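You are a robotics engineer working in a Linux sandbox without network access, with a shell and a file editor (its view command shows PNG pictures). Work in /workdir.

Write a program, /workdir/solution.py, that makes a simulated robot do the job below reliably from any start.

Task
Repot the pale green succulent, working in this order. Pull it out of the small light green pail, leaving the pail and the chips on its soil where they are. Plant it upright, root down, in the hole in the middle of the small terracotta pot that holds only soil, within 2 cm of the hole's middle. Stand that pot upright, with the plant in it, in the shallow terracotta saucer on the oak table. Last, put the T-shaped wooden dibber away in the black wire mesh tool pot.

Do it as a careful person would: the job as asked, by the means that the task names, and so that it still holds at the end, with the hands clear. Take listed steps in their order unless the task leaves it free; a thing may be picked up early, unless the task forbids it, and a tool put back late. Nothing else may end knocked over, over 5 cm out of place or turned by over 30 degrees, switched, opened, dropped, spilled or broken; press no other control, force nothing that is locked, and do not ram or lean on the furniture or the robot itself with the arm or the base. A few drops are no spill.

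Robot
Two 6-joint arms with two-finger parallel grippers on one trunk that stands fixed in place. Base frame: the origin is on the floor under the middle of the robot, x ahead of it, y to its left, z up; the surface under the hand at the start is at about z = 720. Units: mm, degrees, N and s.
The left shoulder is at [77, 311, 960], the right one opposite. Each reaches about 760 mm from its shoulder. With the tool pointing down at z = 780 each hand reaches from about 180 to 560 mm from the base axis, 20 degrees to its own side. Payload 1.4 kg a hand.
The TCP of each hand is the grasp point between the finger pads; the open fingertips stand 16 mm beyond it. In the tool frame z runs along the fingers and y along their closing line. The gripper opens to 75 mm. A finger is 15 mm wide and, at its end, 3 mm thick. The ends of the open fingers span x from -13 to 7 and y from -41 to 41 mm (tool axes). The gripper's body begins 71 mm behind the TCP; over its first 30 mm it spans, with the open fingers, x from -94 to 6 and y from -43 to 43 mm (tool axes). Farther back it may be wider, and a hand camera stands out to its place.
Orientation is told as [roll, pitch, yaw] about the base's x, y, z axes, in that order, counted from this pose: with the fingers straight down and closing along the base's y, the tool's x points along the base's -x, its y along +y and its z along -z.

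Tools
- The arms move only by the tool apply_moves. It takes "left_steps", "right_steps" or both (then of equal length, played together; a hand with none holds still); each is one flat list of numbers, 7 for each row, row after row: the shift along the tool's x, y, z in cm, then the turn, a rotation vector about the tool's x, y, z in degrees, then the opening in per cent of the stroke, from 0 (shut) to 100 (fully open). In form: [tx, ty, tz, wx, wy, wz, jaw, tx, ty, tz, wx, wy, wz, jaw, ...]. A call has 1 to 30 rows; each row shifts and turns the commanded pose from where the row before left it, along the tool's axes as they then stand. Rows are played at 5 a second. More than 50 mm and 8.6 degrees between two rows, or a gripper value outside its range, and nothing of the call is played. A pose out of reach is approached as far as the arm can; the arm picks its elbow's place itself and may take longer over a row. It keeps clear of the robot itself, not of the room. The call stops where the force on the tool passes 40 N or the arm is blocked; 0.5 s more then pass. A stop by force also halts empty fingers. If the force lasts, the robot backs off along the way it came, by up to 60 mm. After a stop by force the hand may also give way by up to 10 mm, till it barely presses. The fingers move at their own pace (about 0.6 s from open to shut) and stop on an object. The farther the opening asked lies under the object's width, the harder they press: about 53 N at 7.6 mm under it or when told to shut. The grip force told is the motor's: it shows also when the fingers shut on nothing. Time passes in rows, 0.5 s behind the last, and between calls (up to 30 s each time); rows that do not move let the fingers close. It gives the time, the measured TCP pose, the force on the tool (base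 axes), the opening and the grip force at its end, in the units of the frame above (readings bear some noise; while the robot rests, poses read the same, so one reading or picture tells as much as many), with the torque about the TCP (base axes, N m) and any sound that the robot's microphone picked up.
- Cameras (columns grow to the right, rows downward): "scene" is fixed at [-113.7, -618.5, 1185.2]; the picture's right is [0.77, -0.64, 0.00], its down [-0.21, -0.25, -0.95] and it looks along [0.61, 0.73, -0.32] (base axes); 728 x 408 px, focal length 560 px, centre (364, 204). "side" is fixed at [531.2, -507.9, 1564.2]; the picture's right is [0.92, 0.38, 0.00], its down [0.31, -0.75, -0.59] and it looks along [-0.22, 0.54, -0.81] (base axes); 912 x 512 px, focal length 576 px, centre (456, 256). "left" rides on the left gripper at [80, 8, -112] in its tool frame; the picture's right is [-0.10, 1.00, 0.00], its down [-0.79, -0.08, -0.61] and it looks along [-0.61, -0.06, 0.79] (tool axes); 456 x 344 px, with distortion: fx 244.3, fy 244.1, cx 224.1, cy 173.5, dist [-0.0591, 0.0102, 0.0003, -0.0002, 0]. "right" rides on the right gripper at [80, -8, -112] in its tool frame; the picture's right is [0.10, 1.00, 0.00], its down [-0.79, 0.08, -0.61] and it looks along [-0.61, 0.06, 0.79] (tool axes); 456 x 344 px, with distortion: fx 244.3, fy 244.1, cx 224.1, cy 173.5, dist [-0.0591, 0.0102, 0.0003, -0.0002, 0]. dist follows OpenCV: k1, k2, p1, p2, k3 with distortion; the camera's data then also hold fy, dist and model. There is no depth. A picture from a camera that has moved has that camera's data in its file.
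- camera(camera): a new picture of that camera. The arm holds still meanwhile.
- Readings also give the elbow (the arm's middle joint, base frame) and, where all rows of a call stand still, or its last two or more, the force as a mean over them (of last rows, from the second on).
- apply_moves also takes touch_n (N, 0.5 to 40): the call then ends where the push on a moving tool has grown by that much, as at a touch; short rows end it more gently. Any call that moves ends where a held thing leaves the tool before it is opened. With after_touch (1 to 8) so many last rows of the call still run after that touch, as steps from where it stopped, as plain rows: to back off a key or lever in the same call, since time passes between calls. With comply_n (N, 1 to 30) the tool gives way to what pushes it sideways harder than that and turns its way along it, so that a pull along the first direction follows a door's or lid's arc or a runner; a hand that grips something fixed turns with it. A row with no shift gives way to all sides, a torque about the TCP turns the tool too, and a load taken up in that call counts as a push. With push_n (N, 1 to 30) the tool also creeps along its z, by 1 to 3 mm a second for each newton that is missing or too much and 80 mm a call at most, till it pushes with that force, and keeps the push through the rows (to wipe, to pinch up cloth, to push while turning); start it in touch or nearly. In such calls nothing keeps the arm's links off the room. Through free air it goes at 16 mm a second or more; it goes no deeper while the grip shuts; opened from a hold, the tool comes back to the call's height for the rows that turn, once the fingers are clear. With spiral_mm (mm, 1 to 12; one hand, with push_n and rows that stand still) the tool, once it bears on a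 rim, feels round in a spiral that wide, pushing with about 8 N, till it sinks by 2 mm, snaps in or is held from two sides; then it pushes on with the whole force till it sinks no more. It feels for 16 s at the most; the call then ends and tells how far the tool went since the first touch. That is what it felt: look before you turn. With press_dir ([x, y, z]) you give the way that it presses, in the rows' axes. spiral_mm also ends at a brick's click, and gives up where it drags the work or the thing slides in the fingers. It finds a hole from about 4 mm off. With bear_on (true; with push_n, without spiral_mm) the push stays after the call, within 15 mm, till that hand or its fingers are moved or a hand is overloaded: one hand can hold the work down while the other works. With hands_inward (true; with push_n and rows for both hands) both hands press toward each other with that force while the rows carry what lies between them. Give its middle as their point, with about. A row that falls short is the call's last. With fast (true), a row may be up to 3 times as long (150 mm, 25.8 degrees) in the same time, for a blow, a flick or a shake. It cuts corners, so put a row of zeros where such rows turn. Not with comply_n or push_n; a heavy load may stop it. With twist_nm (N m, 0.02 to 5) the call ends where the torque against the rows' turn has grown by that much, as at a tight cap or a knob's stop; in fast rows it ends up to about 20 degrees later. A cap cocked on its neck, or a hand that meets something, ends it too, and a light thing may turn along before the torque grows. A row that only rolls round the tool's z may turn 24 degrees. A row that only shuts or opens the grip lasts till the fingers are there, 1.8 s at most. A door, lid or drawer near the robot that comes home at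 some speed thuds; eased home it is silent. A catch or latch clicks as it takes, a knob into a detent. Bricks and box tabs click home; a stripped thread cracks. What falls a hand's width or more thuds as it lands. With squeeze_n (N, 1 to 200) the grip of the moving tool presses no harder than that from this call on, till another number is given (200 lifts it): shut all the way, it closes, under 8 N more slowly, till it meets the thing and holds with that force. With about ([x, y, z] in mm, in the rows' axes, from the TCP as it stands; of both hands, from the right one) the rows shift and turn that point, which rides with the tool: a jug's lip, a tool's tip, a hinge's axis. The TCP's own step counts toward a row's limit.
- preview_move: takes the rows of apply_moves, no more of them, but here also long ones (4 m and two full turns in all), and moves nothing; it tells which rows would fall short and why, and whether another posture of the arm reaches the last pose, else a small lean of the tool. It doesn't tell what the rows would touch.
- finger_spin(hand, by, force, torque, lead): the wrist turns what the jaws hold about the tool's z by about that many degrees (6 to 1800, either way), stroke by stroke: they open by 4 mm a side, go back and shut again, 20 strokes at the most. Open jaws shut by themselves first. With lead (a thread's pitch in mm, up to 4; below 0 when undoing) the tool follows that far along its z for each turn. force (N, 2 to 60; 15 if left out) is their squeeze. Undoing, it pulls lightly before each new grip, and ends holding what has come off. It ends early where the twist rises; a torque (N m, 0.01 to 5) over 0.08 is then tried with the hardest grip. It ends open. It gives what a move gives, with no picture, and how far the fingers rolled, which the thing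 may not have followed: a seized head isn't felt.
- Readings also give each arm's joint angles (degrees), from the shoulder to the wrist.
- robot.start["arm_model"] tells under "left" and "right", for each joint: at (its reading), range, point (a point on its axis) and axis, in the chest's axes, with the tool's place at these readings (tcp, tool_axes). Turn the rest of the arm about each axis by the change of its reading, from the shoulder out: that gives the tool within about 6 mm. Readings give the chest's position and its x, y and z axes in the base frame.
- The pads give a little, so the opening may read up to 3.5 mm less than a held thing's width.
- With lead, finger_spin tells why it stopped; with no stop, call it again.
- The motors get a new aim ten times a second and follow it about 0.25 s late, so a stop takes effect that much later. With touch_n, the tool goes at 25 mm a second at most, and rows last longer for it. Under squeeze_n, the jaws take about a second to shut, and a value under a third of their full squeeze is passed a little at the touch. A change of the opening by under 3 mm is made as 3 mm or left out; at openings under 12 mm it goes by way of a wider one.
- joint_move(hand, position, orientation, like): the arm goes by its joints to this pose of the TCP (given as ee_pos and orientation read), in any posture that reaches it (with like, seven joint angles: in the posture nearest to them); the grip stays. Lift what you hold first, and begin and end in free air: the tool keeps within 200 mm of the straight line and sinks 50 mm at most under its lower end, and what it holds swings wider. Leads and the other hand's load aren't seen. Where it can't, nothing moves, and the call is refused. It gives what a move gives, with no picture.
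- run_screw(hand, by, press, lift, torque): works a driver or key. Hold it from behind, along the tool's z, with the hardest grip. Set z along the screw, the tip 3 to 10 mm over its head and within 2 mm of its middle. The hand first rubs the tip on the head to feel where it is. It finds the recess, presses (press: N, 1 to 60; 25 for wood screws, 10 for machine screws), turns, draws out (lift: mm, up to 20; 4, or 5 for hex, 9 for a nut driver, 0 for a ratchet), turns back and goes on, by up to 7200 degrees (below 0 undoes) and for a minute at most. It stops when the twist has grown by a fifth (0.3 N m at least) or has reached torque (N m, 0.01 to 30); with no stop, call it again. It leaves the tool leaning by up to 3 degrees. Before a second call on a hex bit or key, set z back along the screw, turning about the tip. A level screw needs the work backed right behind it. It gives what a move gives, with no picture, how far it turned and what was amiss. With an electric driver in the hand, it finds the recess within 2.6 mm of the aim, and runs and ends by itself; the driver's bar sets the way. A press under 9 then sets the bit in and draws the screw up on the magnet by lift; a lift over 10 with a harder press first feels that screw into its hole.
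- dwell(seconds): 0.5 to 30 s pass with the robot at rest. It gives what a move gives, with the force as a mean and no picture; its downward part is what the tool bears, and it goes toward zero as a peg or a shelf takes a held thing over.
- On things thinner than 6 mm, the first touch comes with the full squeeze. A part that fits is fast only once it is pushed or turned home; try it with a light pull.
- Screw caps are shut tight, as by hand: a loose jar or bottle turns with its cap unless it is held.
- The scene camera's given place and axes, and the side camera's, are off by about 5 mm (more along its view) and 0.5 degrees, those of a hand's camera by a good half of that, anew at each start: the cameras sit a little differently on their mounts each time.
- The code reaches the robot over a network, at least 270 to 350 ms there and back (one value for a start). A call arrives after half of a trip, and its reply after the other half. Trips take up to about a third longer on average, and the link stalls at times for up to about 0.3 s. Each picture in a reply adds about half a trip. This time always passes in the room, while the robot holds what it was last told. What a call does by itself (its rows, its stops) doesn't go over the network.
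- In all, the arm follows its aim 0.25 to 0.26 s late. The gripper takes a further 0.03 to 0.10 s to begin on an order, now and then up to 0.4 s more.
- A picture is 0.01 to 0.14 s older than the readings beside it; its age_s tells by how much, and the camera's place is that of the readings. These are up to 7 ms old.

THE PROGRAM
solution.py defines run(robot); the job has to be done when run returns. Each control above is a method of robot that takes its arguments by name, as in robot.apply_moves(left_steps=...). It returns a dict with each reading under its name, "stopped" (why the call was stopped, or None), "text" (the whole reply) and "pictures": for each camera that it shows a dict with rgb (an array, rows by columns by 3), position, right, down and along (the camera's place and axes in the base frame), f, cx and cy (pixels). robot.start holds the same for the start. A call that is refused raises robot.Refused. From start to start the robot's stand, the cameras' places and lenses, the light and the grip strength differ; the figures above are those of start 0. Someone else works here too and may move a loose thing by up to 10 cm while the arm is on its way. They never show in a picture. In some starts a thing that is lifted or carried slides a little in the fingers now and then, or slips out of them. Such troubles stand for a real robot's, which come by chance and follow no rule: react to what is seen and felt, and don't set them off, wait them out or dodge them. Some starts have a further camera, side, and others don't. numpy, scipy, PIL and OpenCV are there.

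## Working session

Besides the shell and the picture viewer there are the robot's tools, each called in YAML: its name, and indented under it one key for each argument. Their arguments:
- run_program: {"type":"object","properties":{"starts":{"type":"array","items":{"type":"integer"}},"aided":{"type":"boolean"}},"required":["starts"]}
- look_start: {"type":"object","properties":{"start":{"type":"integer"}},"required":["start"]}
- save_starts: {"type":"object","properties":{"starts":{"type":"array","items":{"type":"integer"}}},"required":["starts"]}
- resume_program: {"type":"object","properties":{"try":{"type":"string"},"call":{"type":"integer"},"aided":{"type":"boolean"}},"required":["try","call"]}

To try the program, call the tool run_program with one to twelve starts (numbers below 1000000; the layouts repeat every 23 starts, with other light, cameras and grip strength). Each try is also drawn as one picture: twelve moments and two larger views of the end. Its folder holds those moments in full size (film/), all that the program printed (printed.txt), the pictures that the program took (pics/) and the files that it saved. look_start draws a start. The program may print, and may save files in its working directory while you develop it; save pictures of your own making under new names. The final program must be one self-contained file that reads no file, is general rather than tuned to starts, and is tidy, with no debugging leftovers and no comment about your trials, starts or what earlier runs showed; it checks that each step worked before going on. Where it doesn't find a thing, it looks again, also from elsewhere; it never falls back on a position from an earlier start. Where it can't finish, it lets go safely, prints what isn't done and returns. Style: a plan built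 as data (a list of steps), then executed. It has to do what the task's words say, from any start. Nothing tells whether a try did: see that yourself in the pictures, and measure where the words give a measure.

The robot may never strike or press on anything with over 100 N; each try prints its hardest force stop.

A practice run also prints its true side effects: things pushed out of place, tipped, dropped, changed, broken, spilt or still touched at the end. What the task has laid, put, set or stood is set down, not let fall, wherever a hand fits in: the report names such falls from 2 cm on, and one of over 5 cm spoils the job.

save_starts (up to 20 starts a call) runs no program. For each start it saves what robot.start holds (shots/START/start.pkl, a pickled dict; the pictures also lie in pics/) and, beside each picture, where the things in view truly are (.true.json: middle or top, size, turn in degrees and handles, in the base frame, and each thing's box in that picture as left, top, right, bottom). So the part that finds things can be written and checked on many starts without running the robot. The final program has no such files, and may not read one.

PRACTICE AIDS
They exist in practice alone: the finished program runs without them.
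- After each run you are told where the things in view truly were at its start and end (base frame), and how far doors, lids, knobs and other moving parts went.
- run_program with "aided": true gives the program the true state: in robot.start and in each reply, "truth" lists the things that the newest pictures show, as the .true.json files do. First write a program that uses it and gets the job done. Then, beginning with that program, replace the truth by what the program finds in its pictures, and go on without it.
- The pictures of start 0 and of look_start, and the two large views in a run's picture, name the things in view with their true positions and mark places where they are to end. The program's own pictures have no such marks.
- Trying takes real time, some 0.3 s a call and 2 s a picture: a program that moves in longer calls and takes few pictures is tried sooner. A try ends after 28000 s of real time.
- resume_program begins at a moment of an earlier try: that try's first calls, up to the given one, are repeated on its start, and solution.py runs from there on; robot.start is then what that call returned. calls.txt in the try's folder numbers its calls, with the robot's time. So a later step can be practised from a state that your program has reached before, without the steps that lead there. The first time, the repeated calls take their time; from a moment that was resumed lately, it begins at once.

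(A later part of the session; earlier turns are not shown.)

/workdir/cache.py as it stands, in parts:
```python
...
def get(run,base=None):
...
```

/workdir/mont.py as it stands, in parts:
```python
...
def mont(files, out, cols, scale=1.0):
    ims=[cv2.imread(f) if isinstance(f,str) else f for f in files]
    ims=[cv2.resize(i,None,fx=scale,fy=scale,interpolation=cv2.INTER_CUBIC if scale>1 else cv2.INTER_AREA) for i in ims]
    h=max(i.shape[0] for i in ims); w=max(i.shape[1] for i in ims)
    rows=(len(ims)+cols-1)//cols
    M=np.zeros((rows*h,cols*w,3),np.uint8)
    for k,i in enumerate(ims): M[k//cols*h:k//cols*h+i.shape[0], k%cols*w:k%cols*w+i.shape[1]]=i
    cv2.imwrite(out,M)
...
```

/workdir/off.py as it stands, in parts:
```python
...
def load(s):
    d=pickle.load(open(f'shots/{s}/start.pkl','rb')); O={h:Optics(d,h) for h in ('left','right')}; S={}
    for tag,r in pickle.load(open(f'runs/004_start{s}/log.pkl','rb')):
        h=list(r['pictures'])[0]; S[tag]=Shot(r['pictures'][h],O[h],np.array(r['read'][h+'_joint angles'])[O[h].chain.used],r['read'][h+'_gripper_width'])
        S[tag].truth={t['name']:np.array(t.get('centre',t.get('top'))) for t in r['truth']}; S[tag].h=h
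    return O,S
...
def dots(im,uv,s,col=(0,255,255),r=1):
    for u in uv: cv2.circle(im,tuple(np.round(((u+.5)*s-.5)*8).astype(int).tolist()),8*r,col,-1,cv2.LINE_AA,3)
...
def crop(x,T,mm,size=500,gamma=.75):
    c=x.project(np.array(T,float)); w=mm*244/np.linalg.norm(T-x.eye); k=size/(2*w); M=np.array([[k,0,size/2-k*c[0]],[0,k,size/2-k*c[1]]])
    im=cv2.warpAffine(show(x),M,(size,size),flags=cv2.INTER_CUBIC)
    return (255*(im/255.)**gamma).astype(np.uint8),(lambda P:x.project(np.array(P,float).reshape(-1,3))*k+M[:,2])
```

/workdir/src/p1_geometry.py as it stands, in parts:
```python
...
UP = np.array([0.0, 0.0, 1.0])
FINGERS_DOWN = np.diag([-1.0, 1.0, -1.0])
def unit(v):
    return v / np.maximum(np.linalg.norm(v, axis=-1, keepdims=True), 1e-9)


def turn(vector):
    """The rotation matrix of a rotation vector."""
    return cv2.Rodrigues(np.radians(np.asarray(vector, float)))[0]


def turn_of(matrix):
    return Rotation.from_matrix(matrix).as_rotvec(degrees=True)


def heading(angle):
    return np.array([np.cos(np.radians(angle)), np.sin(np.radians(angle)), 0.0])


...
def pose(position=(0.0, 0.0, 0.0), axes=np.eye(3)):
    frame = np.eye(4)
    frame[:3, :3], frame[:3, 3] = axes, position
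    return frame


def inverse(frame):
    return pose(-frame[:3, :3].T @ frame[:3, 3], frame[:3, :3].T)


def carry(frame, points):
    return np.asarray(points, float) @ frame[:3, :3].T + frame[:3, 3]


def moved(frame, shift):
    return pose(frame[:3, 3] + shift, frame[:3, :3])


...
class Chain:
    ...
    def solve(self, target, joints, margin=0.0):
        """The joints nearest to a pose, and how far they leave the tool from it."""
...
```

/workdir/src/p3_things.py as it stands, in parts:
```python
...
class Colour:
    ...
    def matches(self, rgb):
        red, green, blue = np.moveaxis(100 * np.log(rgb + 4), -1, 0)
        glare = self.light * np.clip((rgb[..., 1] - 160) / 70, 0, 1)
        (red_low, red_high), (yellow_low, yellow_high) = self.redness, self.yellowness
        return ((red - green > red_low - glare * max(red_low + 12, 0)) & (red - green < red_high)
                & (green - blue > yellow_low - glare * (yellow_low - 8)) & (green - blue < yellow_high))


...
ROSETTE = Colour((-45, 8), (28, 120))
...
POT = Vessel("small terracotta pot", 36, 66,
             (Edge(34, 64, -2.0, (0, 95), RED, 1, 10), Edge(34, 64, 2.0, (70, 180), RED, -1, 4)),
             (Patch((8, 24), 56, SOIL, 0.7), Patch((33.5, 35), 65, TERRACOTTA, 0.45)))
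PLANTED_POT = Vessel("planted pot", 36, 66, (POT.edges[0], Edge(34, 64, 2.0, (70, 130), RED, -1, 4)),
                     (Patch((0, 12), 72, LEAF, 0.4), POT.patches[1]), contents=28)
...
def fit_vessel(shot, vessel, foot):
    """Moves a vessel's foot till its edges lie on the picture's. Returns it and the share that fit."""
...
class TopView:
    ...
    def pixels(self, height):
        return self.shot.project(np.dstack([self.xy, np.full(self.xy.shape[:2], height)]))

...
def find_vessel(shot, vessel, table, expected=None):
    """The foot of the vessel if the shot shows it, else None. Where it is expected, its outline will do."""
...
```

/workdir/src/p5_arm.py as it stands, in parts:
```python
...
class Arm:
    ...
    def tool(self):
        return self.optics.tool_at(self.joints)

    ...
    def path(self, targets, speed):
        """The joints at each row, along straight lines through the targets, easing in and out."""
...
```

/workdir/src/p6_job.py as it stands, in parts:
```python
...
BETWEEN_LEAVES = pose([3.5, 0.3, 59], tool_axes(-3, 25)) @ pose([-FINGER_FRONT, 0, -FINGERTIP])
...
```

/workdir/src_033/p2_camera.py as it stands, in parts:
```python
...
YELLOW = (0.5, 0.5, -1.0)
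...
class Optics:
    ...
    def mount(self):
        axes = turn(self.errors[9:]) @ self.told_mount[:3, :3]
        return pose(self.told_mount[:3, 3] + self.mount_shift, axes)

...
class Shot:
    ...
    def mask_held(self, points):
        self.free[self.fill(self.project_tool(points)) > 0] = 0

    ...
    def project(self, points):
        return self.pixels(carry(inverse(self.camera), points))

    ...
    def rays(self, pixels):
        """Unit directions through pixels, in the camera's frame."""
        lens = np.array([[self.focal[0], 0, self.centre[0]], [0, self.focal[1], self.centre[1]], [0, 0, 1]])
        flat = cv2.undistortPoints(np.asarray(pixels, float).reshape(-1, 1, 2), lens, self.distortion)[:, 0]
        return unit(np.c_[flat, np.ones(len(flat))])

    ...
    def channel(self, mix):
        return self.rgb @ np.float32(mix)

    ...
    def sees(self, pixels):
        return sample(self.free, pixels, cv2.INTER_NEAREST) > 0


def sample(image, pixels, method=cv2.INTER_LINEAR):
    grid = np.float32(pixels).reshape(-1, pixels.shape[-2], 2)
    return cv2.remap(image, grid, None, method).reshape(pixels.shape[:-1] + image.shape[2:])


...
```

View /workdir/tmp/m1.png

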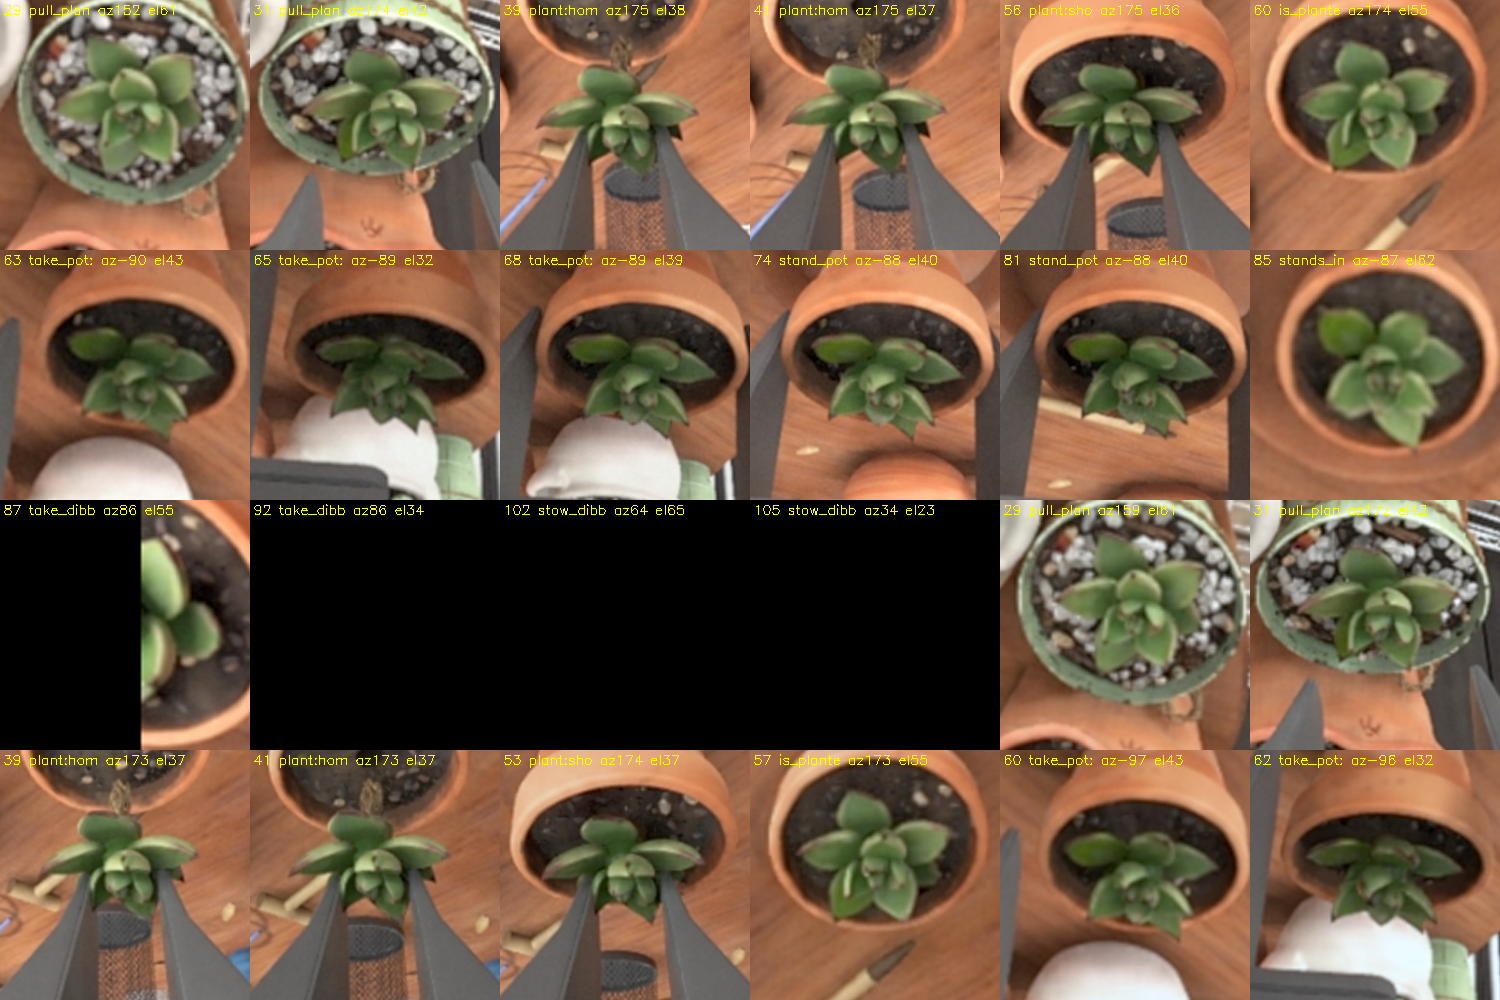

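```bash
cd /workdir && cat > m0.py <<'E'
# gather views of the plant with a truth-based pose prior (plant frame in camera frame)
from cache import *
CF=np.array([2.3,-3.3,25.])
def truth_pose(x,held):
    T=x.T['pale green succulent']; R=turn(UP*(T['yaw']+115))
    if held and T['tilt']>=4: R=turn(-x.tool[:3,1]*T['tilt']*SIGN)@R
    return pose(np.array(T['centre'])-R@CF,R)
SIGN=1
def contour(x,F,k=3):
    c=x.project(carry(F,[0,0,35.])); w=int(40*244/np.linalg.norm(carry(F,[0,0,35.])-x.eye))
    px=c+np.mgrid[-w:w:1/k,-w:w:1/k].transpose(2,1,0)
    rgb=sample(x.rgb,px,cv2.INTER_CUBIC).clip(0); m=ROSETTE.matches(rgb)&(rgb[...,1]>15)
    m=ndimage.binary_fill_holes(ndimage.binary_opening(m,iterations=3)); 
    cs=cv2.findContours(np.uint8(m),cv2.RETR_EXTERNAL,cv2.CHAIN_APPROX_NONE)[0]
    cs=[q for q in cs if len(q)>100 and np.linalg.norm(q[:,0].mean(0)/k-w)<.6*w]
    if not cs: return None
    q=np.concatenate(cs)[::8,0]; p=px[q[:,1],q[:,0]]
    return p[x.sees(p)]
if __name__=='__main__':
    V=[]
    for run,base in [(os.path.basename(d),None) for d in sorted(glob.glob('runs/03[23]_*'))]+[('042_start15','033_start15')]:
        O,S,t=get(run,base); seen=set()
        for x in S.values():
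            T=x.T.get('pale green succulent'); P=x.T.get('small terracotta pot')
            if not T or not P or 'survey' in x.tag or 'search' in x.tag: continue
            c=np.array(T['centre']); held=x.tag.startswith('plant') and 15<x.opening<26 and x.h=='left'
            if np.linalg.norm(c-x.eye)>230 or np.linalg.norm(c[:2]-P['centre'][:2])>40 or P.get('tilt',0)>2: continue
            if not held and (T['tilt']>3 or not x.tag.startswith(('is_pl','take_pot','stands_in'))): continue
            if held and not x.tag.endswith('home_in:shoot'): continue
            foot=np.array(P['centre'])-33*UP
            f,fit=fit_vessel(x,POT if held else PLANTED_POT,foot)
            if held:
                y=pickle.loads(pickle.dumps(x)); y.mask_held(carry(inverse(x.tool)@truth_pose(x,1),list(itertools.product((-24,24),(-26,26),(25,45))))); f=find_vessel(y,POT,t,pose(foot))
                if f is None: continue
                fit=1
            else: f,fit=fit_vessel(x,PLANTED_POT,f)
            if fit<.55: continue
            F=moved(truth_pose(x,held),f-foot); p=contour(x,F)
            if p is None or len(p)<40: continue
            V.append(dict(run=run,n=x.n,held=held,x=x,F=F,p=p,tilt=T['tilt'],pot=f,size=T['size']))
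    pickle.dump(V,open('tmp/views.pkl','wb')); print(len(V),sum(v['held'] for v in V))
    for v in V:
        if v['held'] and v['run']=='032_start12' and v['n']<125: print(v['n'],v['tilt'],v['size'],v['x'].T['pale green succulent']['yaw'],(inverse(v['x'].tool)@v['F'])[:3,3],carry(inverse(v['x'].tool)@v['F'],CF),turn_of((inverse(v['x'].tool)@v['F'])[:3,:3]@FINGERS_DOWN))
E
time python m0.py
```

```text
257 145
39 2 [50.0, 50.0, 49.0] -160.0 [ 23.8  -1.2  45.6] [ 10.7  -4.1  24.1] [ -0.7  25.3  -4.9]
41 2 [50.0, 50.0, 49.0] -161.0 [ 24.6  -0.1  44.4] [ 11.6  -3.0  22.8] [ -0.4  25.2  -4.6]
50 12 [50.0, 50.0, 49.0] -163.0 [ 22.3  -0.4  44.2] [ 14.0  -3.4  20.4] [  0.1  13.5  -2.9]
52 12 [50.0, 50.0, 49.0] -163.0 [ 21.8   0.0  43.3] [ 13.7  -2.9  19.6] [  0.3  13.3  -2.6]
64 25 [50.0, 50.0, 49.0] -165.0 [ 19.0   0.6  41.3] [ 16.2  -2.4  16.3] [  0.6   0.9  -0.6]
66 25 [50.0, 50.0, 49.0] -164.0 [ 18.2   0.4  41.3] [ 15.7  -2.6  16.3] [  0.4   0.3  -1.4]
81 27 [50.0, 50.0, 49.0] -165.0 [ 17.0   0.8  41.0] [ 15.6  -2.2  15.9] [  0.6  -2.1  -0.9]
83 27 [50.0, 50.0, 49.0] -165.0 [ 17.4   1.1  40.6] [ 15.8  -2.1  15.5] [  0.2  -1.8  -0.9]
96 32 [50.0, 50.0, 49.0] -165.0 [ 16.6   1.0  39.6] [ 16.8  -2.2  14.5] [  0.3  -5.9  -1.0]
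98 33 [50.0, 50.0, 49.0] -165.0 [ 15.6   0.3  38.6] [ 16.6  -2.7  13.5] [  0.7  -7.6  -0.9]
109 38 [50.0, 50.0, 49.0] -165.0 [ 13.6   0.2  36.7] [ 16.6  -2.9  11.7] [  0.4 -12.1  -0.7]
111 38 [50.0, 50.0, 49.0] -165.0 [ 13.4   1.0  36.4] [ 16.5  -2.0  11.5] [  0.7 -12.4  -0.9]
118 41 [50.0, 50.0, 49.0] -165.0 [ 12.5  -0.5  35.5] [ 16.8  -3.6  10.8] [  0.6 -15.1  -0.6]
120 41 [50.0, 50.0, 49.0] -165.0 [ 12.1  -0.2  35.2] [ 16.6  -3.3  10.5] [  0.6 -15.5  -0.6]
real	0m45.253s
user	0m43.094s
sys	0m2.657s
```

```bash
cd /workdir && sed -i 's/^SIGN=1/SIGN=-1/' m0.py && python m0.py | head -1 && cat > m1.py <<'E'
from m0 import *
from scipy.sparse import lil_matrix
V=pickle.load(open('tmp/views.pkl','rb'))
def leaf_frames(L):
    return [(pose(l[1]*heading(l[0])+l[2]*UP,turn(UP*(l[0]+l[8]))@turn([0,-l[3],0])@turn([l[7],0,0])),l[4:7]) for l in L]
def gaps(fr,C,rays):   # C: camera in plant frame
    d=rays@C[:3,:3].T; out=[]
    for f,size in fr:
        o=(C[:3,3]-f[:3,3])@f[:3,:3]/size; e=unit(d@f[:3,:3]/size); near=o-e*(e@o)[:,None]; r=np.linalg.norm(near,axis=1)
        out.append((r-1)*r/np.linalg.norm(near/size,axis=1))
    return np.min(out,0)
L0=np.array([(b,13,h,rise,12,7,3,0,0) for b,h,rise in ((13,34,30),(63,30,10),(112,36,35),(190,33,25),(254,36,35),(321,33,25))]+[(0,1,40,0,8,8,7,0,0)],float)
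L0[6,1]=2; L0[6,0]=180
if __name__=='__main__':
    H=[v for v in V if v['held']]; H=[v for i,v in enumerate(H) if i%2==0 and not(v['run']=='032_start12' and v['n']>140)]
    U=[v for v in V if not v['held']][::2]; W=H+U; print(len(H),len(U))
    for v in W: v['rays']=v['x'].rays(v['p'][::2]); v['C']=inverse(v['F'])@v['x'].camera
    SL=np.array([10,4,5,15,3,2,1,10,10.]); n=L0.size
    def SP(v): return np.array([.7,.7,.7,1+min(v['tilt'],5)*.6,1+min(v['tilt'],5)*.4 if v['tilt']<12 else 1.5,1,.3])
    def cam(v,q): return pose([0,0,25])@pose(q[:3],turn(q[3:6]))@pose([0,0,-25])@v['C']
    def res(p,tol):
        fr=leaf_frames(L0+p[:n].reshape(L0.shape)*SL); r=[]
        for v,q in zip(W,p[n:].reshape(-1,7)):
            q=q*SP(v); m=(gaps(fr,cam(v,q),v['rays'])-q[6])/tol; r.append(.5*np.sign(m)*np.sqrt(np.log1p(m*m)))
        return np.r_[np.concatenate(r),p]
    N=sum(len(v['rays']) for v in W); m=n+7*len(W); J=lil_matrix((N+m,m),dtype=int); k=0
    for i,v in enumerate(W): J[k:k+len(v['rays']),:n]=1; J[k:k+len(v['rays']),n+7*i:n+7*i+7]=1; k+=len(v['rays'])
    for i in range(m): J[N+i,i]=1
    p=np.zeros(m)
    for tol in (2.,1.,.6):
        s=least_squares(res,p,args=(tol,),jac_sparsity=J,max_nfev=15,ftol=1e-4); p=s.x; print(tol,s.cost,s.nfev,flush=True)
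    L=L0+p[:n].reshape(L0.shape)*SL; print(L); Q=np.array([q*SP(v) for v,q in zip(W,p[n:].reshape(-1,7))])
    print(Q[:len(H)].mean(0),Q[:len(H)].std(0)); print(Q[len(H):].mean(0),Q[len(H):].std(0))
    fr=leaf_frames(L); print(np.median([np.median(np.abs(gaps(fr,cam(v,q),v['rays'])-q[6])) for v,q in zip(W,Q)]))
    pickle.dump(L,open('tmp/leaves.pkl','wb')); out=[]
    for i in list(range(0,len(H),len(H)//16))[:16]+list(range(len(H),len(W),len(U)//8))[:8]:
        v=W[i]; x=v['x']; T=carry(v['F'],[0,0,30.]); im,f=crop(x,T,36,250); c=x.project(T); kk=250/(72*244/np.linalg.norm(T-x.eye))
        px=c+(np.mgrid[0:250,0:250].transpose(2,1,0)-125)/kk; g=gaps(fr,cam(v,Q[i]),x.rays(px.reshape(-1,2))).reshape(250,250)
        cv2.drawContours(im,cv2.findContours(np.uint8(g<0),cv2.RETR_LIST,cv2.CHAIN_APPROX_NONE)[0],-1,(0,255,255),1)
        dots(im,(v['p']-c)*kk+125,1,(255,0,255),1); dots(im,[(x.pixels(inverse(cam(v,Q[i]))[:3,3])-c)*kk+125],1,(255,255,0),2)
        cv2.putText(im,'%s %d t%d'%(v['run'][1:],v['n'],v['tilt']),(3,14),0,.45,(0,255,255)); out.append(im)
    os.remove('tmp/m1.png'); mont(out,'tmp/m1.png',6)
E
time python m1.py
```

```text
257 145
63 56
2.0 185.97321898003563 15
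1.0 396.1884103667677 15
0.6 635.9148873252278 11
[[ 19.4  10.8  39.1  36.3   8.1   5.8   2.6  -1.5   3.6]
 [ 53.3  10.9  29.5   8.6  11.1   8.3   2.0   7.6   5.3]
 [120.4  14.8  34.5  31.4  10.4   9.2   2.4  13.2   5.1]
 [195.6   9.7  26.9  22.2  15.5   8.8   1.3  -7.0  -2.2]
 [254.1  14.3  32.1  30.0   9.1   7.6   1.9  -4.4  -0.0]
 [315.9  18.0  31.5  22.5   9.3   6.2   2.0   5.0  28.9]
 [187.9   0.1  40.9  13.2   5.6   4.1   7.0  22.8   8.3]]
[ -0.0  -0.1  -0.1   1.3   0.1  -0.0  -0.0] [  0.2   0.2   0.3   2.1   1.3   0.1   0.1]
[  0.0   0.1   0.1  -0.1   0.0   0.0   0.1] [  0.2   0.2   0.2   0.1   0.1   0.1   0.1]
0.49396059797513237
real	1m24.929s
user	1m24.928s
sys	0m0.315s
```

View /workdir/tmp/m1.png

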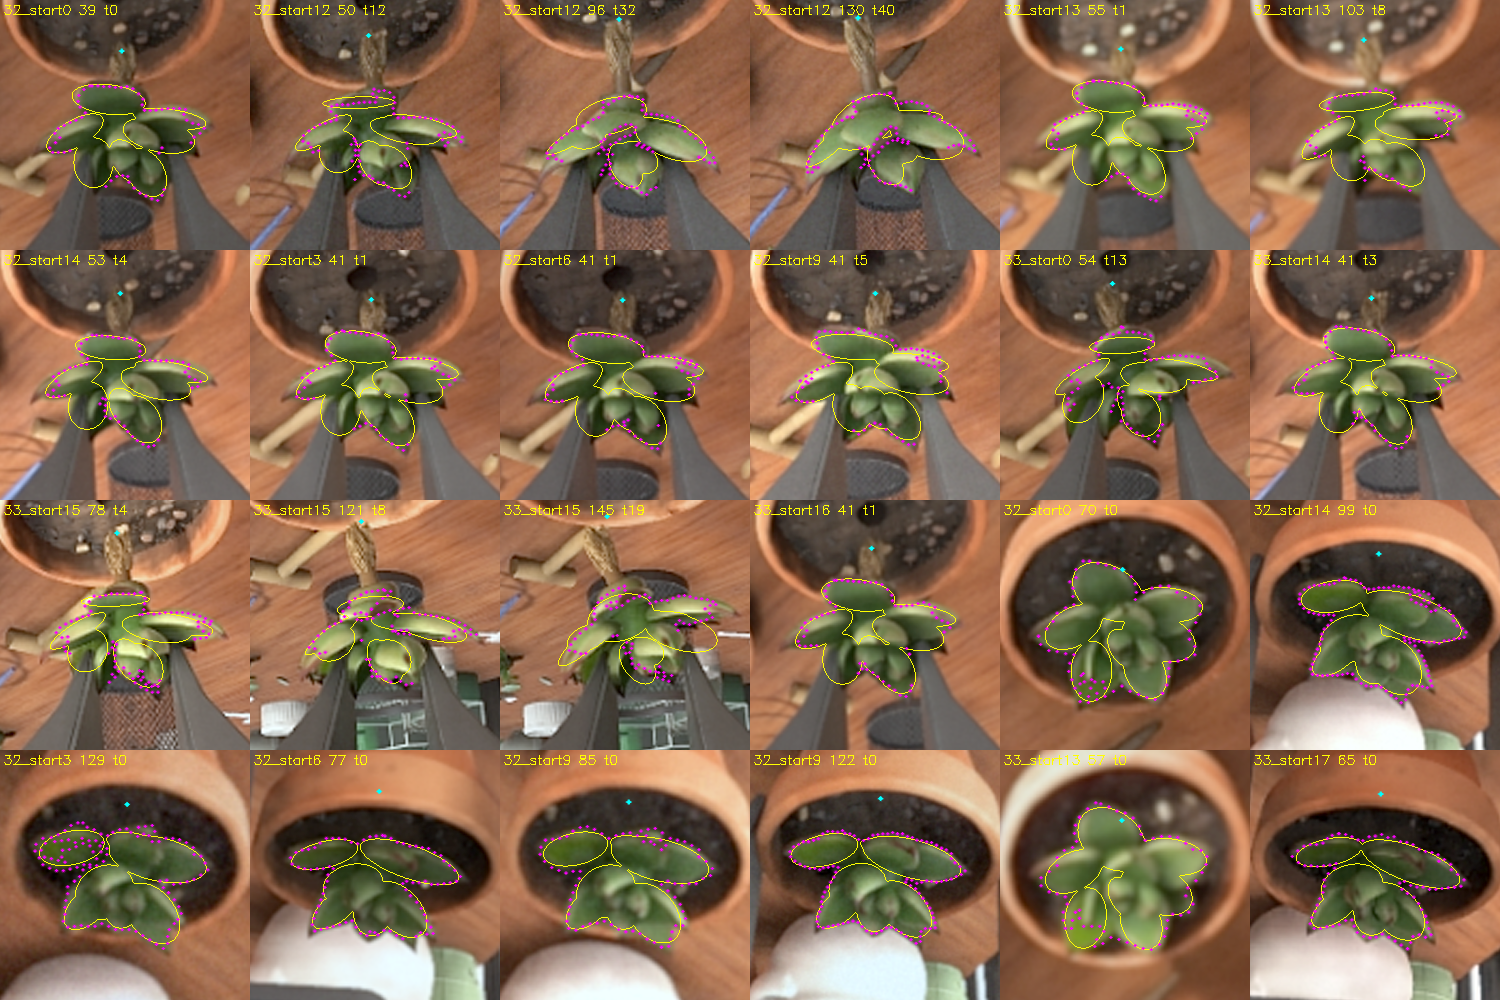

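```bash
cd /workdir && cat > m2.py <<'E'
# refine the leaf model by alternation, with the root tip as a measurement
from m1 import *
def tip_pixel(shots,F):   # F plant in camera frame
    along=unit(F[:3,3]); across=unit(np.cross(F[:3,2],along)); out=np.cross(across,along); out*=-np.sign(out@F[:3,2])
    b,s=np.mgrid[-13:11.1:.25,-13:13.1:.25]; px=shots[0].pixels(F[:3,3]+b[...,None]*out+s[...,None]*across)
    image=np.min([sample(x.channel(YELLOW),px,cv2.INTER_CUBIC) for x in shots],0)
    beyond,beside=np.mgrid[-7:5.1:.25,-7:7.1:.25]
    tip=np.clip(3.5-np.hypot(np.maximum(beyond+2.5,0),beside),-1,1)
    like=cv2.matchTemplate(image,np.float32(tip),cv2.TM_CCOEFF_NORMED); r,c=np.unravel_index(like.argmax(),like.shape)
    return px[r+28,c+28],like.max(),(b[r+28,c+28],s[r+28,c+28])
H=[v for v in V if v['held']]; by={(v['run'],v['n']):v for v in H}
PAIRS=[]
for v in H:
    a=by.get((v['run'],v['n']-2))
    if a and 7<(a['x'].tool-v['x'].tool)[2,3]<18: PAIRS.append((a,v))
if __name__=='__main__':
    out=[]
    for a,v in PAIRS:
        F=inverse(v['x'].camera)@v['F']; p,l,o=tip_pixel([a['x'],v['x']],F); print(v['run'],v['n'],v['tilt'],'%.2f'%l,np.array(o))
        x=v['x']; T=v['F'][:3,3]; im,f=crop(x,T,16,150); c=x.project(T); kk=150/(32*244/np.linalg.norm(T-x.eye)); dots(im,[(p-c)*kk+75],1,(0,255,255),2); dots(im,[np.array([75,75.])],1,(255,255,0),1)
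        cv2.putText(im,'%s %d %.2f'%(v['run'][1:].replace('start',''),v['n'],l),(3,145),0,.45,(0,255,255)); out.append(im)
    os.remove('tmp/m1.png'); mont(out[:60],'tmp/m1.png',10)
E
python m2.py | awk '{printf "%s | ", $0} NR%3==0 {print ""}'
```

```text
032_start0 41 0 0.92 [  0.2  -1.2] | 032_start0 51 5 0.93 [  0.5   0.0] | 032_start12 41 2 0.92 [  1.0  -0.2] | 
032_start12 52 12 0.93 [  0.0   0.0] | 032_start12 66 25 0.91 [ -0.5   0.2] | 032_start12 83 27 0.92 [ -0.5  -0.5] | 
032_start12 98 33 0.89 [ -0.8   0.5] | 032_start12 111 38 0.93 [ -0.5  -1.0] | 032_start12 120 41 0.94 [ -0.5   0.2] | 
032_start12 132 40 0.86 [ -0.5  -3.0] | 032_start12 142 40 0.92 [ -0.2  -2.2] | 032_start12 151 39 0.87 [ -0.2  -2.8] | 
032_start12 163 40 0.90 [  0.2  -3.0] | 032_start12 172 40 0.81 [ -0.8  -3.2] | 032_start12 181 40 0.88 [ -1.0  -2.8] | 
032_start12 191 40 0.90 [ -0.5  -2.8] | 032_start12 200 39 0.86 [ -1.2  -3.5] | 032_start12 217 39 0.87 [ -1.0  -3.0] | 
032_start12 232 40 0.93 [ -0.8  -3.5] | 032_start12 245 40 0.89 [ -1.0  -3.2] | 032_start12 257 40 0.91 [ -0.2  -3.8] | 
032_start14 41 1 0.91 [  0.0  -0.5] | 032_start14 53 4 0.85 [  0.2  -0.8] | 032_start14 62 6 0.91 [  1.2   0.0] | 
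032_start14 71 7 0.92 [  0.5  -0.5] | 032_start3 41 1 0.93 [  0.2   0.0] | 032_start3 58 2 0.92 [  1.2  -0.2] | 
032_start3 73 6 0.94 [  0.0  -0.2] | 032_start6 41 1 0.94 [  0.5  -0.2] | 032_start6 53 9 0.93 [  0.5  -0.8] | 
032_start7 41 1 0.91 [  0.2  -0.8] | 032_start9 41 5 0.91 [ -0.5   1.8] | 032_start9 50 5 0.94 [  0.5   1.5] | 
033_start0 41 10 0.88 [ -2.2  -2.8] | 033_start0 54 13 0.92 [ -1.2  -3.8] | 033_start12 41 2 0.89 [  2.0   0.8] | 
033_start13 41 1 0.95 [  1.0   0.0] | 033_start14 41 3 0.94 [  1.5   0.8] | 033_start15 41 3 0.88 [ -0.2  -0.8] | 
033_start15 61 18 0.91 [ -1.0  -1.5] | 033_start15 78 4 0.90 [  0.2  -1.0] | 033_start15 91 12 0.90 [  0.2  -2.0] | 
033_start15 102 23 0.93 [ -0.5  -1.8] | 033_start16 41 1 0.94 [  1.5  -0.2] | 033_start17 41 2 0.91 [  1.2   0.5] | 
033_start3 44 1 0.94 [ -0.5  -1.0] | 033_start6 41 0 0.96 [  1.5  -0.2] | 033_start9 41 0 0.94 [  1.2  -0.2] | 
033_start9 51 3 0.94 [  1.5  -0.5] | 042_start15 19 2 0.88 [  1.0  -0.8] | 042_start15 34 5 0.89 [  0.8  -0.8] | 
042_start15 38 8 0.76 [  4.8   1.5] | 042_start15 42 7 0.91 [  0.5  -1.5] | 042_start15 56 3 0.85 [  1.0  -0.8] | 
042_start15 60 10 0.95 [  0.0  -1.5] | 042_start15 64 6 0.65 [ -5.5  -3.0] | 042_start15 77 4 0.74 [ -2.0  -2.0] | 
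042_start15 81 6 0.88 [  0.5  -1.5] | 042_start15 96 16 0.90 [ -0.5  -1.0] | 042_start15 112 25 0.92 [ -0.8  -1.5] | 
042_start15 130 32 0.93 [ -0.5  -1.8] | 
```

View /workdir/tmp/m1.png

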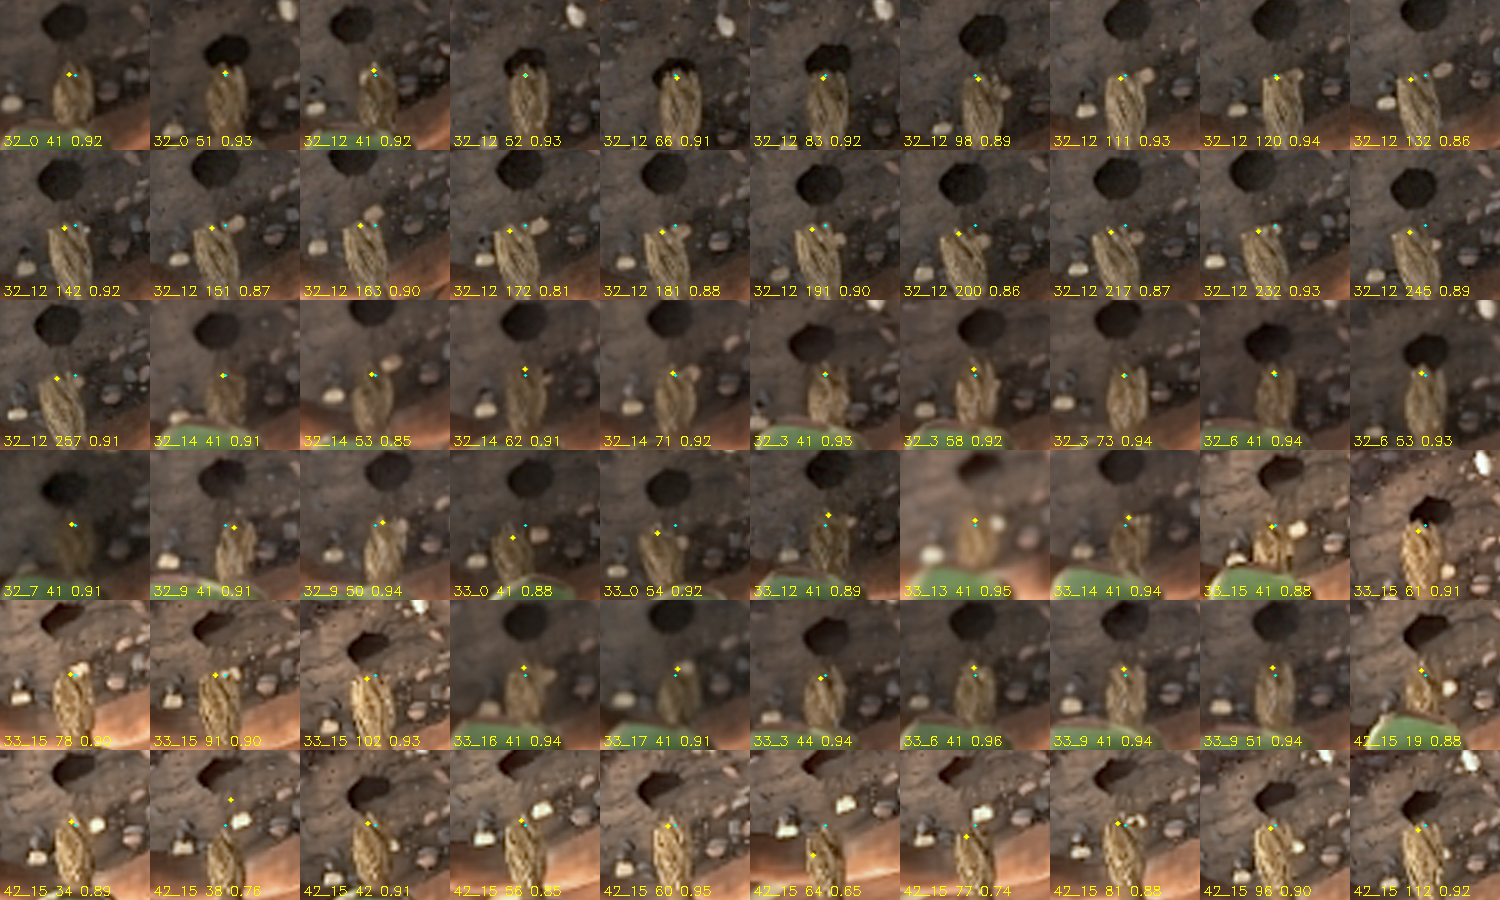

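```bash
cd /workdir && cat > m3.py <<'E'
from m2 import *
for a,v in PAIRS:
    p,l,o=tip_pixel([a['x'],v['x']],inverse(v['x'].camera)@v['F'])
    if l>.8: v['tip']=v['x'].rays([p])[0]
Hh=[v for v in H if 'tip' in v and not(v['run']=='032_start12' and v['n']>135)]
U=[v for v in V if not v['held']][::3]; W=Hh+U
for v in W: v['rays']=v['x'].rays(v['p']); v['C']=inverse(v['F'])@v['x'].camera
def SP(v):
    t=v['tilt']
    return np.array([.6,.6,.6,.7+min(t,10)*.5,.7+t*.6 if t<8 else 1.5,1+.05*t]) if v['held'] else np.array([.5,.5,.5,.7+.6*t,.7+.6*t,.7])
def cam(v,q): return pose([0,0,25])@pose(q[:3],turn(q[3:6]))@pose([0,0,-25])@v['C']
def fit(L0,SL,rounds=(1.5,1,1,.7,.7,.7,.7,.7,.7,.7)):
    free=np.flatnonzero(np.broadcast_to(SL,L0.shape).ravel()>0); sl=np.broadcast_to(SL,L0.shape).ravel()[free]; n=len(free); p=np.zeros(n); Q=np.zeros((len(W),6))
    def LL(p): L=L0.copy().ravel(); L[free]+=p*sl; return L.reshape(L0.shape)
    def r(fr,v,q):
        C=cam(v,q*SP(v)); g=gaps(fr,C,v['rays'])
        return np.r_[g,np.cross(C[:3,:3]@v['tip'],C[:3,3])[:] if 'tip' in v else []]
    for tol in rounds:
        m=n+Q.size; A=np.eye(m); b=np.r_[p,Q.ravel()].copy(); fr=leaf_frames(LL(p)); frs=[leaf_frames(LL(p+.01*e)) for e in np.eye(n)]; cost=0
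        for i,v in enumerate(W):
            r0=r(fr,v,Q[i]); J=np.array([r(f,v,Q[i])-r0 for f in frs]+[r(fr,v,Q[i]+.01*e)-r0 for e in np.eye(6)]).T/.01
            w=(.2 if v['held'] else .1)/(tol**2+r0**2); k=len(v['rays']); w[k:]=1/.5**2; ix=np.r_[:n,n+6*i:n+6*i+6]
            A[np.ix_(ix,ix)]+=J.T@(w[:,None]*J); b[ix]+=J.T@(w*r0); cost+=np.median(np.abs(r0[:k]))*v['held']/len(Hh)
        d=-np.linalg.solve(A,b); p+=d[:n]; Q+=d[n:].reshape(Q.shape); print('%.3f'%cost,end=' ',flush=True)
    Q=Q*[SP(v) for v in W]; print(); print(LL(p)); print(Q[:len(Hh)].mean(0),Q[:len(Hh)].std(0)); print(Q[len(Hh):].mean(0),Q[len(Hh):].std(0))
    return LL(p),Q
if __name__=='__main__':
    L=pickle.load(open('tmp/leaves.pkl','rb')); L[:,7:]=0; L[6]=[0,0,36,0,8,8,9,0,0]; L[3,1:5]=[13,29,20,11]
    SL=np.tile([10,4,5,15,2,2,1,10,10.],(7,1)); SL[6,[0,1,3,7,8]]=0
    L1,Q=fit(L,SL); pickle.dump((L1,[(v['run'],v['n'],inverse(cam(v,q))) for v,q in zip(W,Q)]),open('tmp/leaves1.pkl','wb'))
    SL[:,7:]=0; L2,Q=fit(L,SL); pickle.dump((L2,[(v['run'],v['n'],inverse(cam(v,q))) for v,q in zip(W,Q)]),open('tmp/leaves2.pkl','wb'))
E
time python m3.py
```

```text
1.179 0.826 0.722 0.682 0.653 0.633 0.616 0.602 0.594 0.586 
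[[ 18.8  10.0  38.9  36.4   9.4   5.4   2.5   3.6   0.0]
 [ 48.3  11.3  28.9   7.5  11.3   7.2   2.3   8.4   6.3]
 [119.0  14.3  34.7  29.7  10.2   9.0   2.4   9.2   4.6]
 [195.4  10.0  27.2  22.4  15.1   8.5   1.1  -6.4  -0.2]
 [259.6  14.4  31.3  31.3   9.1   6.9   2.0  -4.4  -4.3]
 [315.3  18.4  31.8  24.8   9.3   5.7   1.9  10.2  25.2]
 [  0.0   0.0  38.7   0.0   6.0   4.9   8.0   0.0   0.0]]
[  0.0  -0.1  -0.0   1.6  -0.4  -0.0] [  0.2   0.3   0.2   2.4   1.6   0.4]
[  0.1   0.1   0.0  -0.0   0.0   0.0] [  0.1   0.1   0.1   0.1   0.1   0.0]
1.179 0.862 0.748 0.707 0.665 0.643 0.615 0.597 0.584 0.569 
[[ 19.4  10.5  39.5  33.3   8.8   5.0   2.7   0.0   0.0]
 [ 48.4  11.0  29.1   8.4  11.0   7.7   1.4   0.0   0.0]
 [120.1  14.0  35.0  25.8  10.5   7.9   2.2   0.0   0.0]
 [194.6   9.9  27.5  22.3  15.4   7.9   2.0   0.0   0.0]
 [261.8  14.7  31.2  28.2   8.4   6.1   1.8   0.0   0.0]
 [315.3  18.9  32.2  30.8   9.1   6.8   3.4   0.0   0.0]
 [  0.0   0.0  39.0   0.0   5.7   4.9   7.7   0.0   0.0]]
[  0.0  -0.1  -0.0   1.6  -0.5   0.1] [  0.2   0.3   0.2   2.4   1.7   0.4]
[  0.1   0.1   0.1  -0.0   0.0  -0.0] [  0.1   0.1   0.1   0.1   0.1   0.0]
real	0m27.342s
user	0m32.142s
sys	0m0.389s
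```

```bash
cd /workdir && cat > m4.py <<'E'
from m2 import *
L,P=pickle.load(open('tmp/leaves2.pkl','rb')); P={(r,n):F for r,n,F in P}
T=[(k,by[k]['x'].optics.mount()@F) for k,F in P.items() if k in by]
NOM=inverse(BETWEEN_LEAVES)@pose([0,.5,27])
for k,F in T: print(k[0][1:],k[1],by[k]['tilt'],F[:3,3],turn_of(F[:3,:3]@NOM[:3,:3].T),'%.1f'%by[k]['x'].opening)
print('nominal',NOM[:3,3])
A=np.concatenate([np.c_[F[:3,:3],-np.eye(3)] for k,F in T]); b=-np.concatenate([F[:3,3] for k,F in T])
x=np.linalg.lstsq(np.r_[A,[[0,0,0,0,3,0]]],np.r_[b,0],rcond=None)[0]; print('pivot plant',x[:3],'tool',x[3:],'resid',(A@x-b).reshape(-1,3).std(0))
E
python m4.py
```

```text
32_start0 41 0 [ 23.6  -0.6  45.3] [  0.1   0.3  -2.0] 22.0
32_start0 51 5 [ 27.3  -0.5  42.8] [  1.3   7.2  -0.2] 22.0
32_start12 41 2 [ 25.6  -0.3  43.7] [ -0.1   2.9  -1.4] 22.4
32_start12 52 12 [ 30.7  -0.1  38.3] [  1.2  12.3  -0.0] 22.0
32_start12 66 25 [ 36.2   0.6  30.9] [  1.3  24.3   1.0] 22.0
32_start12 83 27 [ 36.8   0.6  29.5] [  2.1  26.3   1.5] 22.0
32_start12 98 33 [ 38.8   0.4  26.0] [  1.9  32.4   1.0] 21.7
32_start12 111 38 [ 39.8  -0.2  21.8] [  3.7  37.6  -0.1] 21.3
32_start12 120 41 [ 40.3  -0.7  19.8] [  5.0  40.9   0.9] 21.3
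32_start12 132 40 [ 40.3  -4.9  20.6] [  8.4  39.5  -4.0] 20.6
32_start14 41 1 [ 25.1  -0.1  42.2] [  1.4   1.2   1.6] 21.9
32_start14 53 4 [ 27.5   0.4  40.4] [  2.2   5.8   2.7] 21.9
32_start14 62 6 [ 28.9   0.4  39.6] [  2.5   8.1   3.2] 21.9
32_start14 71 7 [ 29.3   0.1  39.3] [  3.0   8.9   2.8] 21.9
32_start3 41 1 [ 24.7   0.8  44.1] [  0.4   1.0   0.9] 22.0
32_start3 58 2 [ 25.5   0.9  43.8] [  1.0   3.0   1.8] 22.0
32_start3 73 6 [ 28.1   0.7  40.9] [  2.0   7.0   2.5] 22.0
32_start6 41 1 [ 23.9   0.1  45.6] [ -1.2   0.9  -3.2] 22.1
32_start6 53 9 [ 29.4  -0.3  40.6] [  0.9   9.9  -1.7] 21.8
32_start7 41 1 [ 24.5  -0.0  43.8] [  1.5   0.7   1.7] 21.8
32_start9 41 5 [ 22.2   1.2  46.0] [ -7.8   1.4  -9.2] 22.6
32_start9 50 5 [ 24.3   0.9  44.9] [ -6.7   4.5  -8.7] 22.6
33_start0 41 10 [ 24.1  -4.6  45.3] [ 14.2   5.6  10.2] 20.5
33_start0 54 13 [ 26.6  -5.9  43.7] [ 16.1   7.9   8.4] 20.1
33_start12 41 2 [ 26.8   0.0  41.5] [ -0.9   2.9  -0.6] 22.4
33_start13 41 1 [ 23.9  -0.0  45.4] [  1.2   0.6   3.4] 22.0
33_start14 41 3 [ 25.7   2.1  43.6] [ -1.1   2.4   2.0] 22.3
33_start15 41 3 [ 23.8  -2.4  45.8] [  3.5   0.3   2.0] 21.8
33_start15 61 18 [ 30.8  -2.6  39.1] [  6.4  11.6   2.8] 21.3
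33_start15 78 4 [ 31.4  -2.7  39.1] [  6.8  13.8   5.0] 21.3
33_start15 91 12 [ 36.2  -2.4  32.3] [ 11.3  23.6   6.5] 20.8
33_start15 102 23 [ 37.1  -2.9  30.6] [ 10.6  24.5   4.6] 20.7
33_start16 41 1 [ 24.2  -0.5  45.3] [  0.6   1.2  -0.1] 21.9
33_start17 41 2 [ 25.1   2.4  45.6] [ -0.4   2.8   2.0] 21.9
33_start3 44 1 [ 24.2   0.7  45.2] [ -2.3   0.6  -5.5] 22.3
33_start6 41 0 [ 23.8   0.3  44.5] [  0.7   0.7   1.0] 21.8
33_start9 41 0 [ 22.4  -1.2  46.3] [ -2.2   0.6  -6.6] 22.0
33_start9 51 3 [ 24.1  -1.3  45.5] [ -1.5   3.9  -6.5] 22.0
42_start15 19 2 [ 25.4  -1.9  44.4] [  5.2   1.5   5.3] 21.4
42_start15 34 5 [ 30.1  -1.9  40.7] [  7.6   9.9   7.3] 21.1
42_start15 42 7 [ 29.6  -2.2  40.7] [  7.9   9.0   7.1] 21.1
42_start15 56 3 [ 33.7  -1.8  36.6] [ 10.4  16.4   9.9] 20.8
42_start15 60 10 [ 33.6  -2.3  36.3] [ 11.2  16.0   8.4] 20.8
42_start15 81 6 [ 34.1  -2.4  35.4] [ 11.6  18.6   8.8] 20.8
42_start15 96 16 [ 36.3  -2.2  33.2] [ 11.5  21.2   8.3] 20.8
42_start15 112 25 [ 39.7  -3.0  28.4] [ 12.7  29.9   5.8] 20.7
42_start15 130 32 [ 42.1  -3.0  22.4] [ 12.2  37.3   4.1] 20.6
nominal [ 23.7   0.0  43.5]
pivot plant [  6.6  -0.6  44.4] tool [ -1.5   0.0   7.8] resid [  1.0   0.7   1.2]
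```

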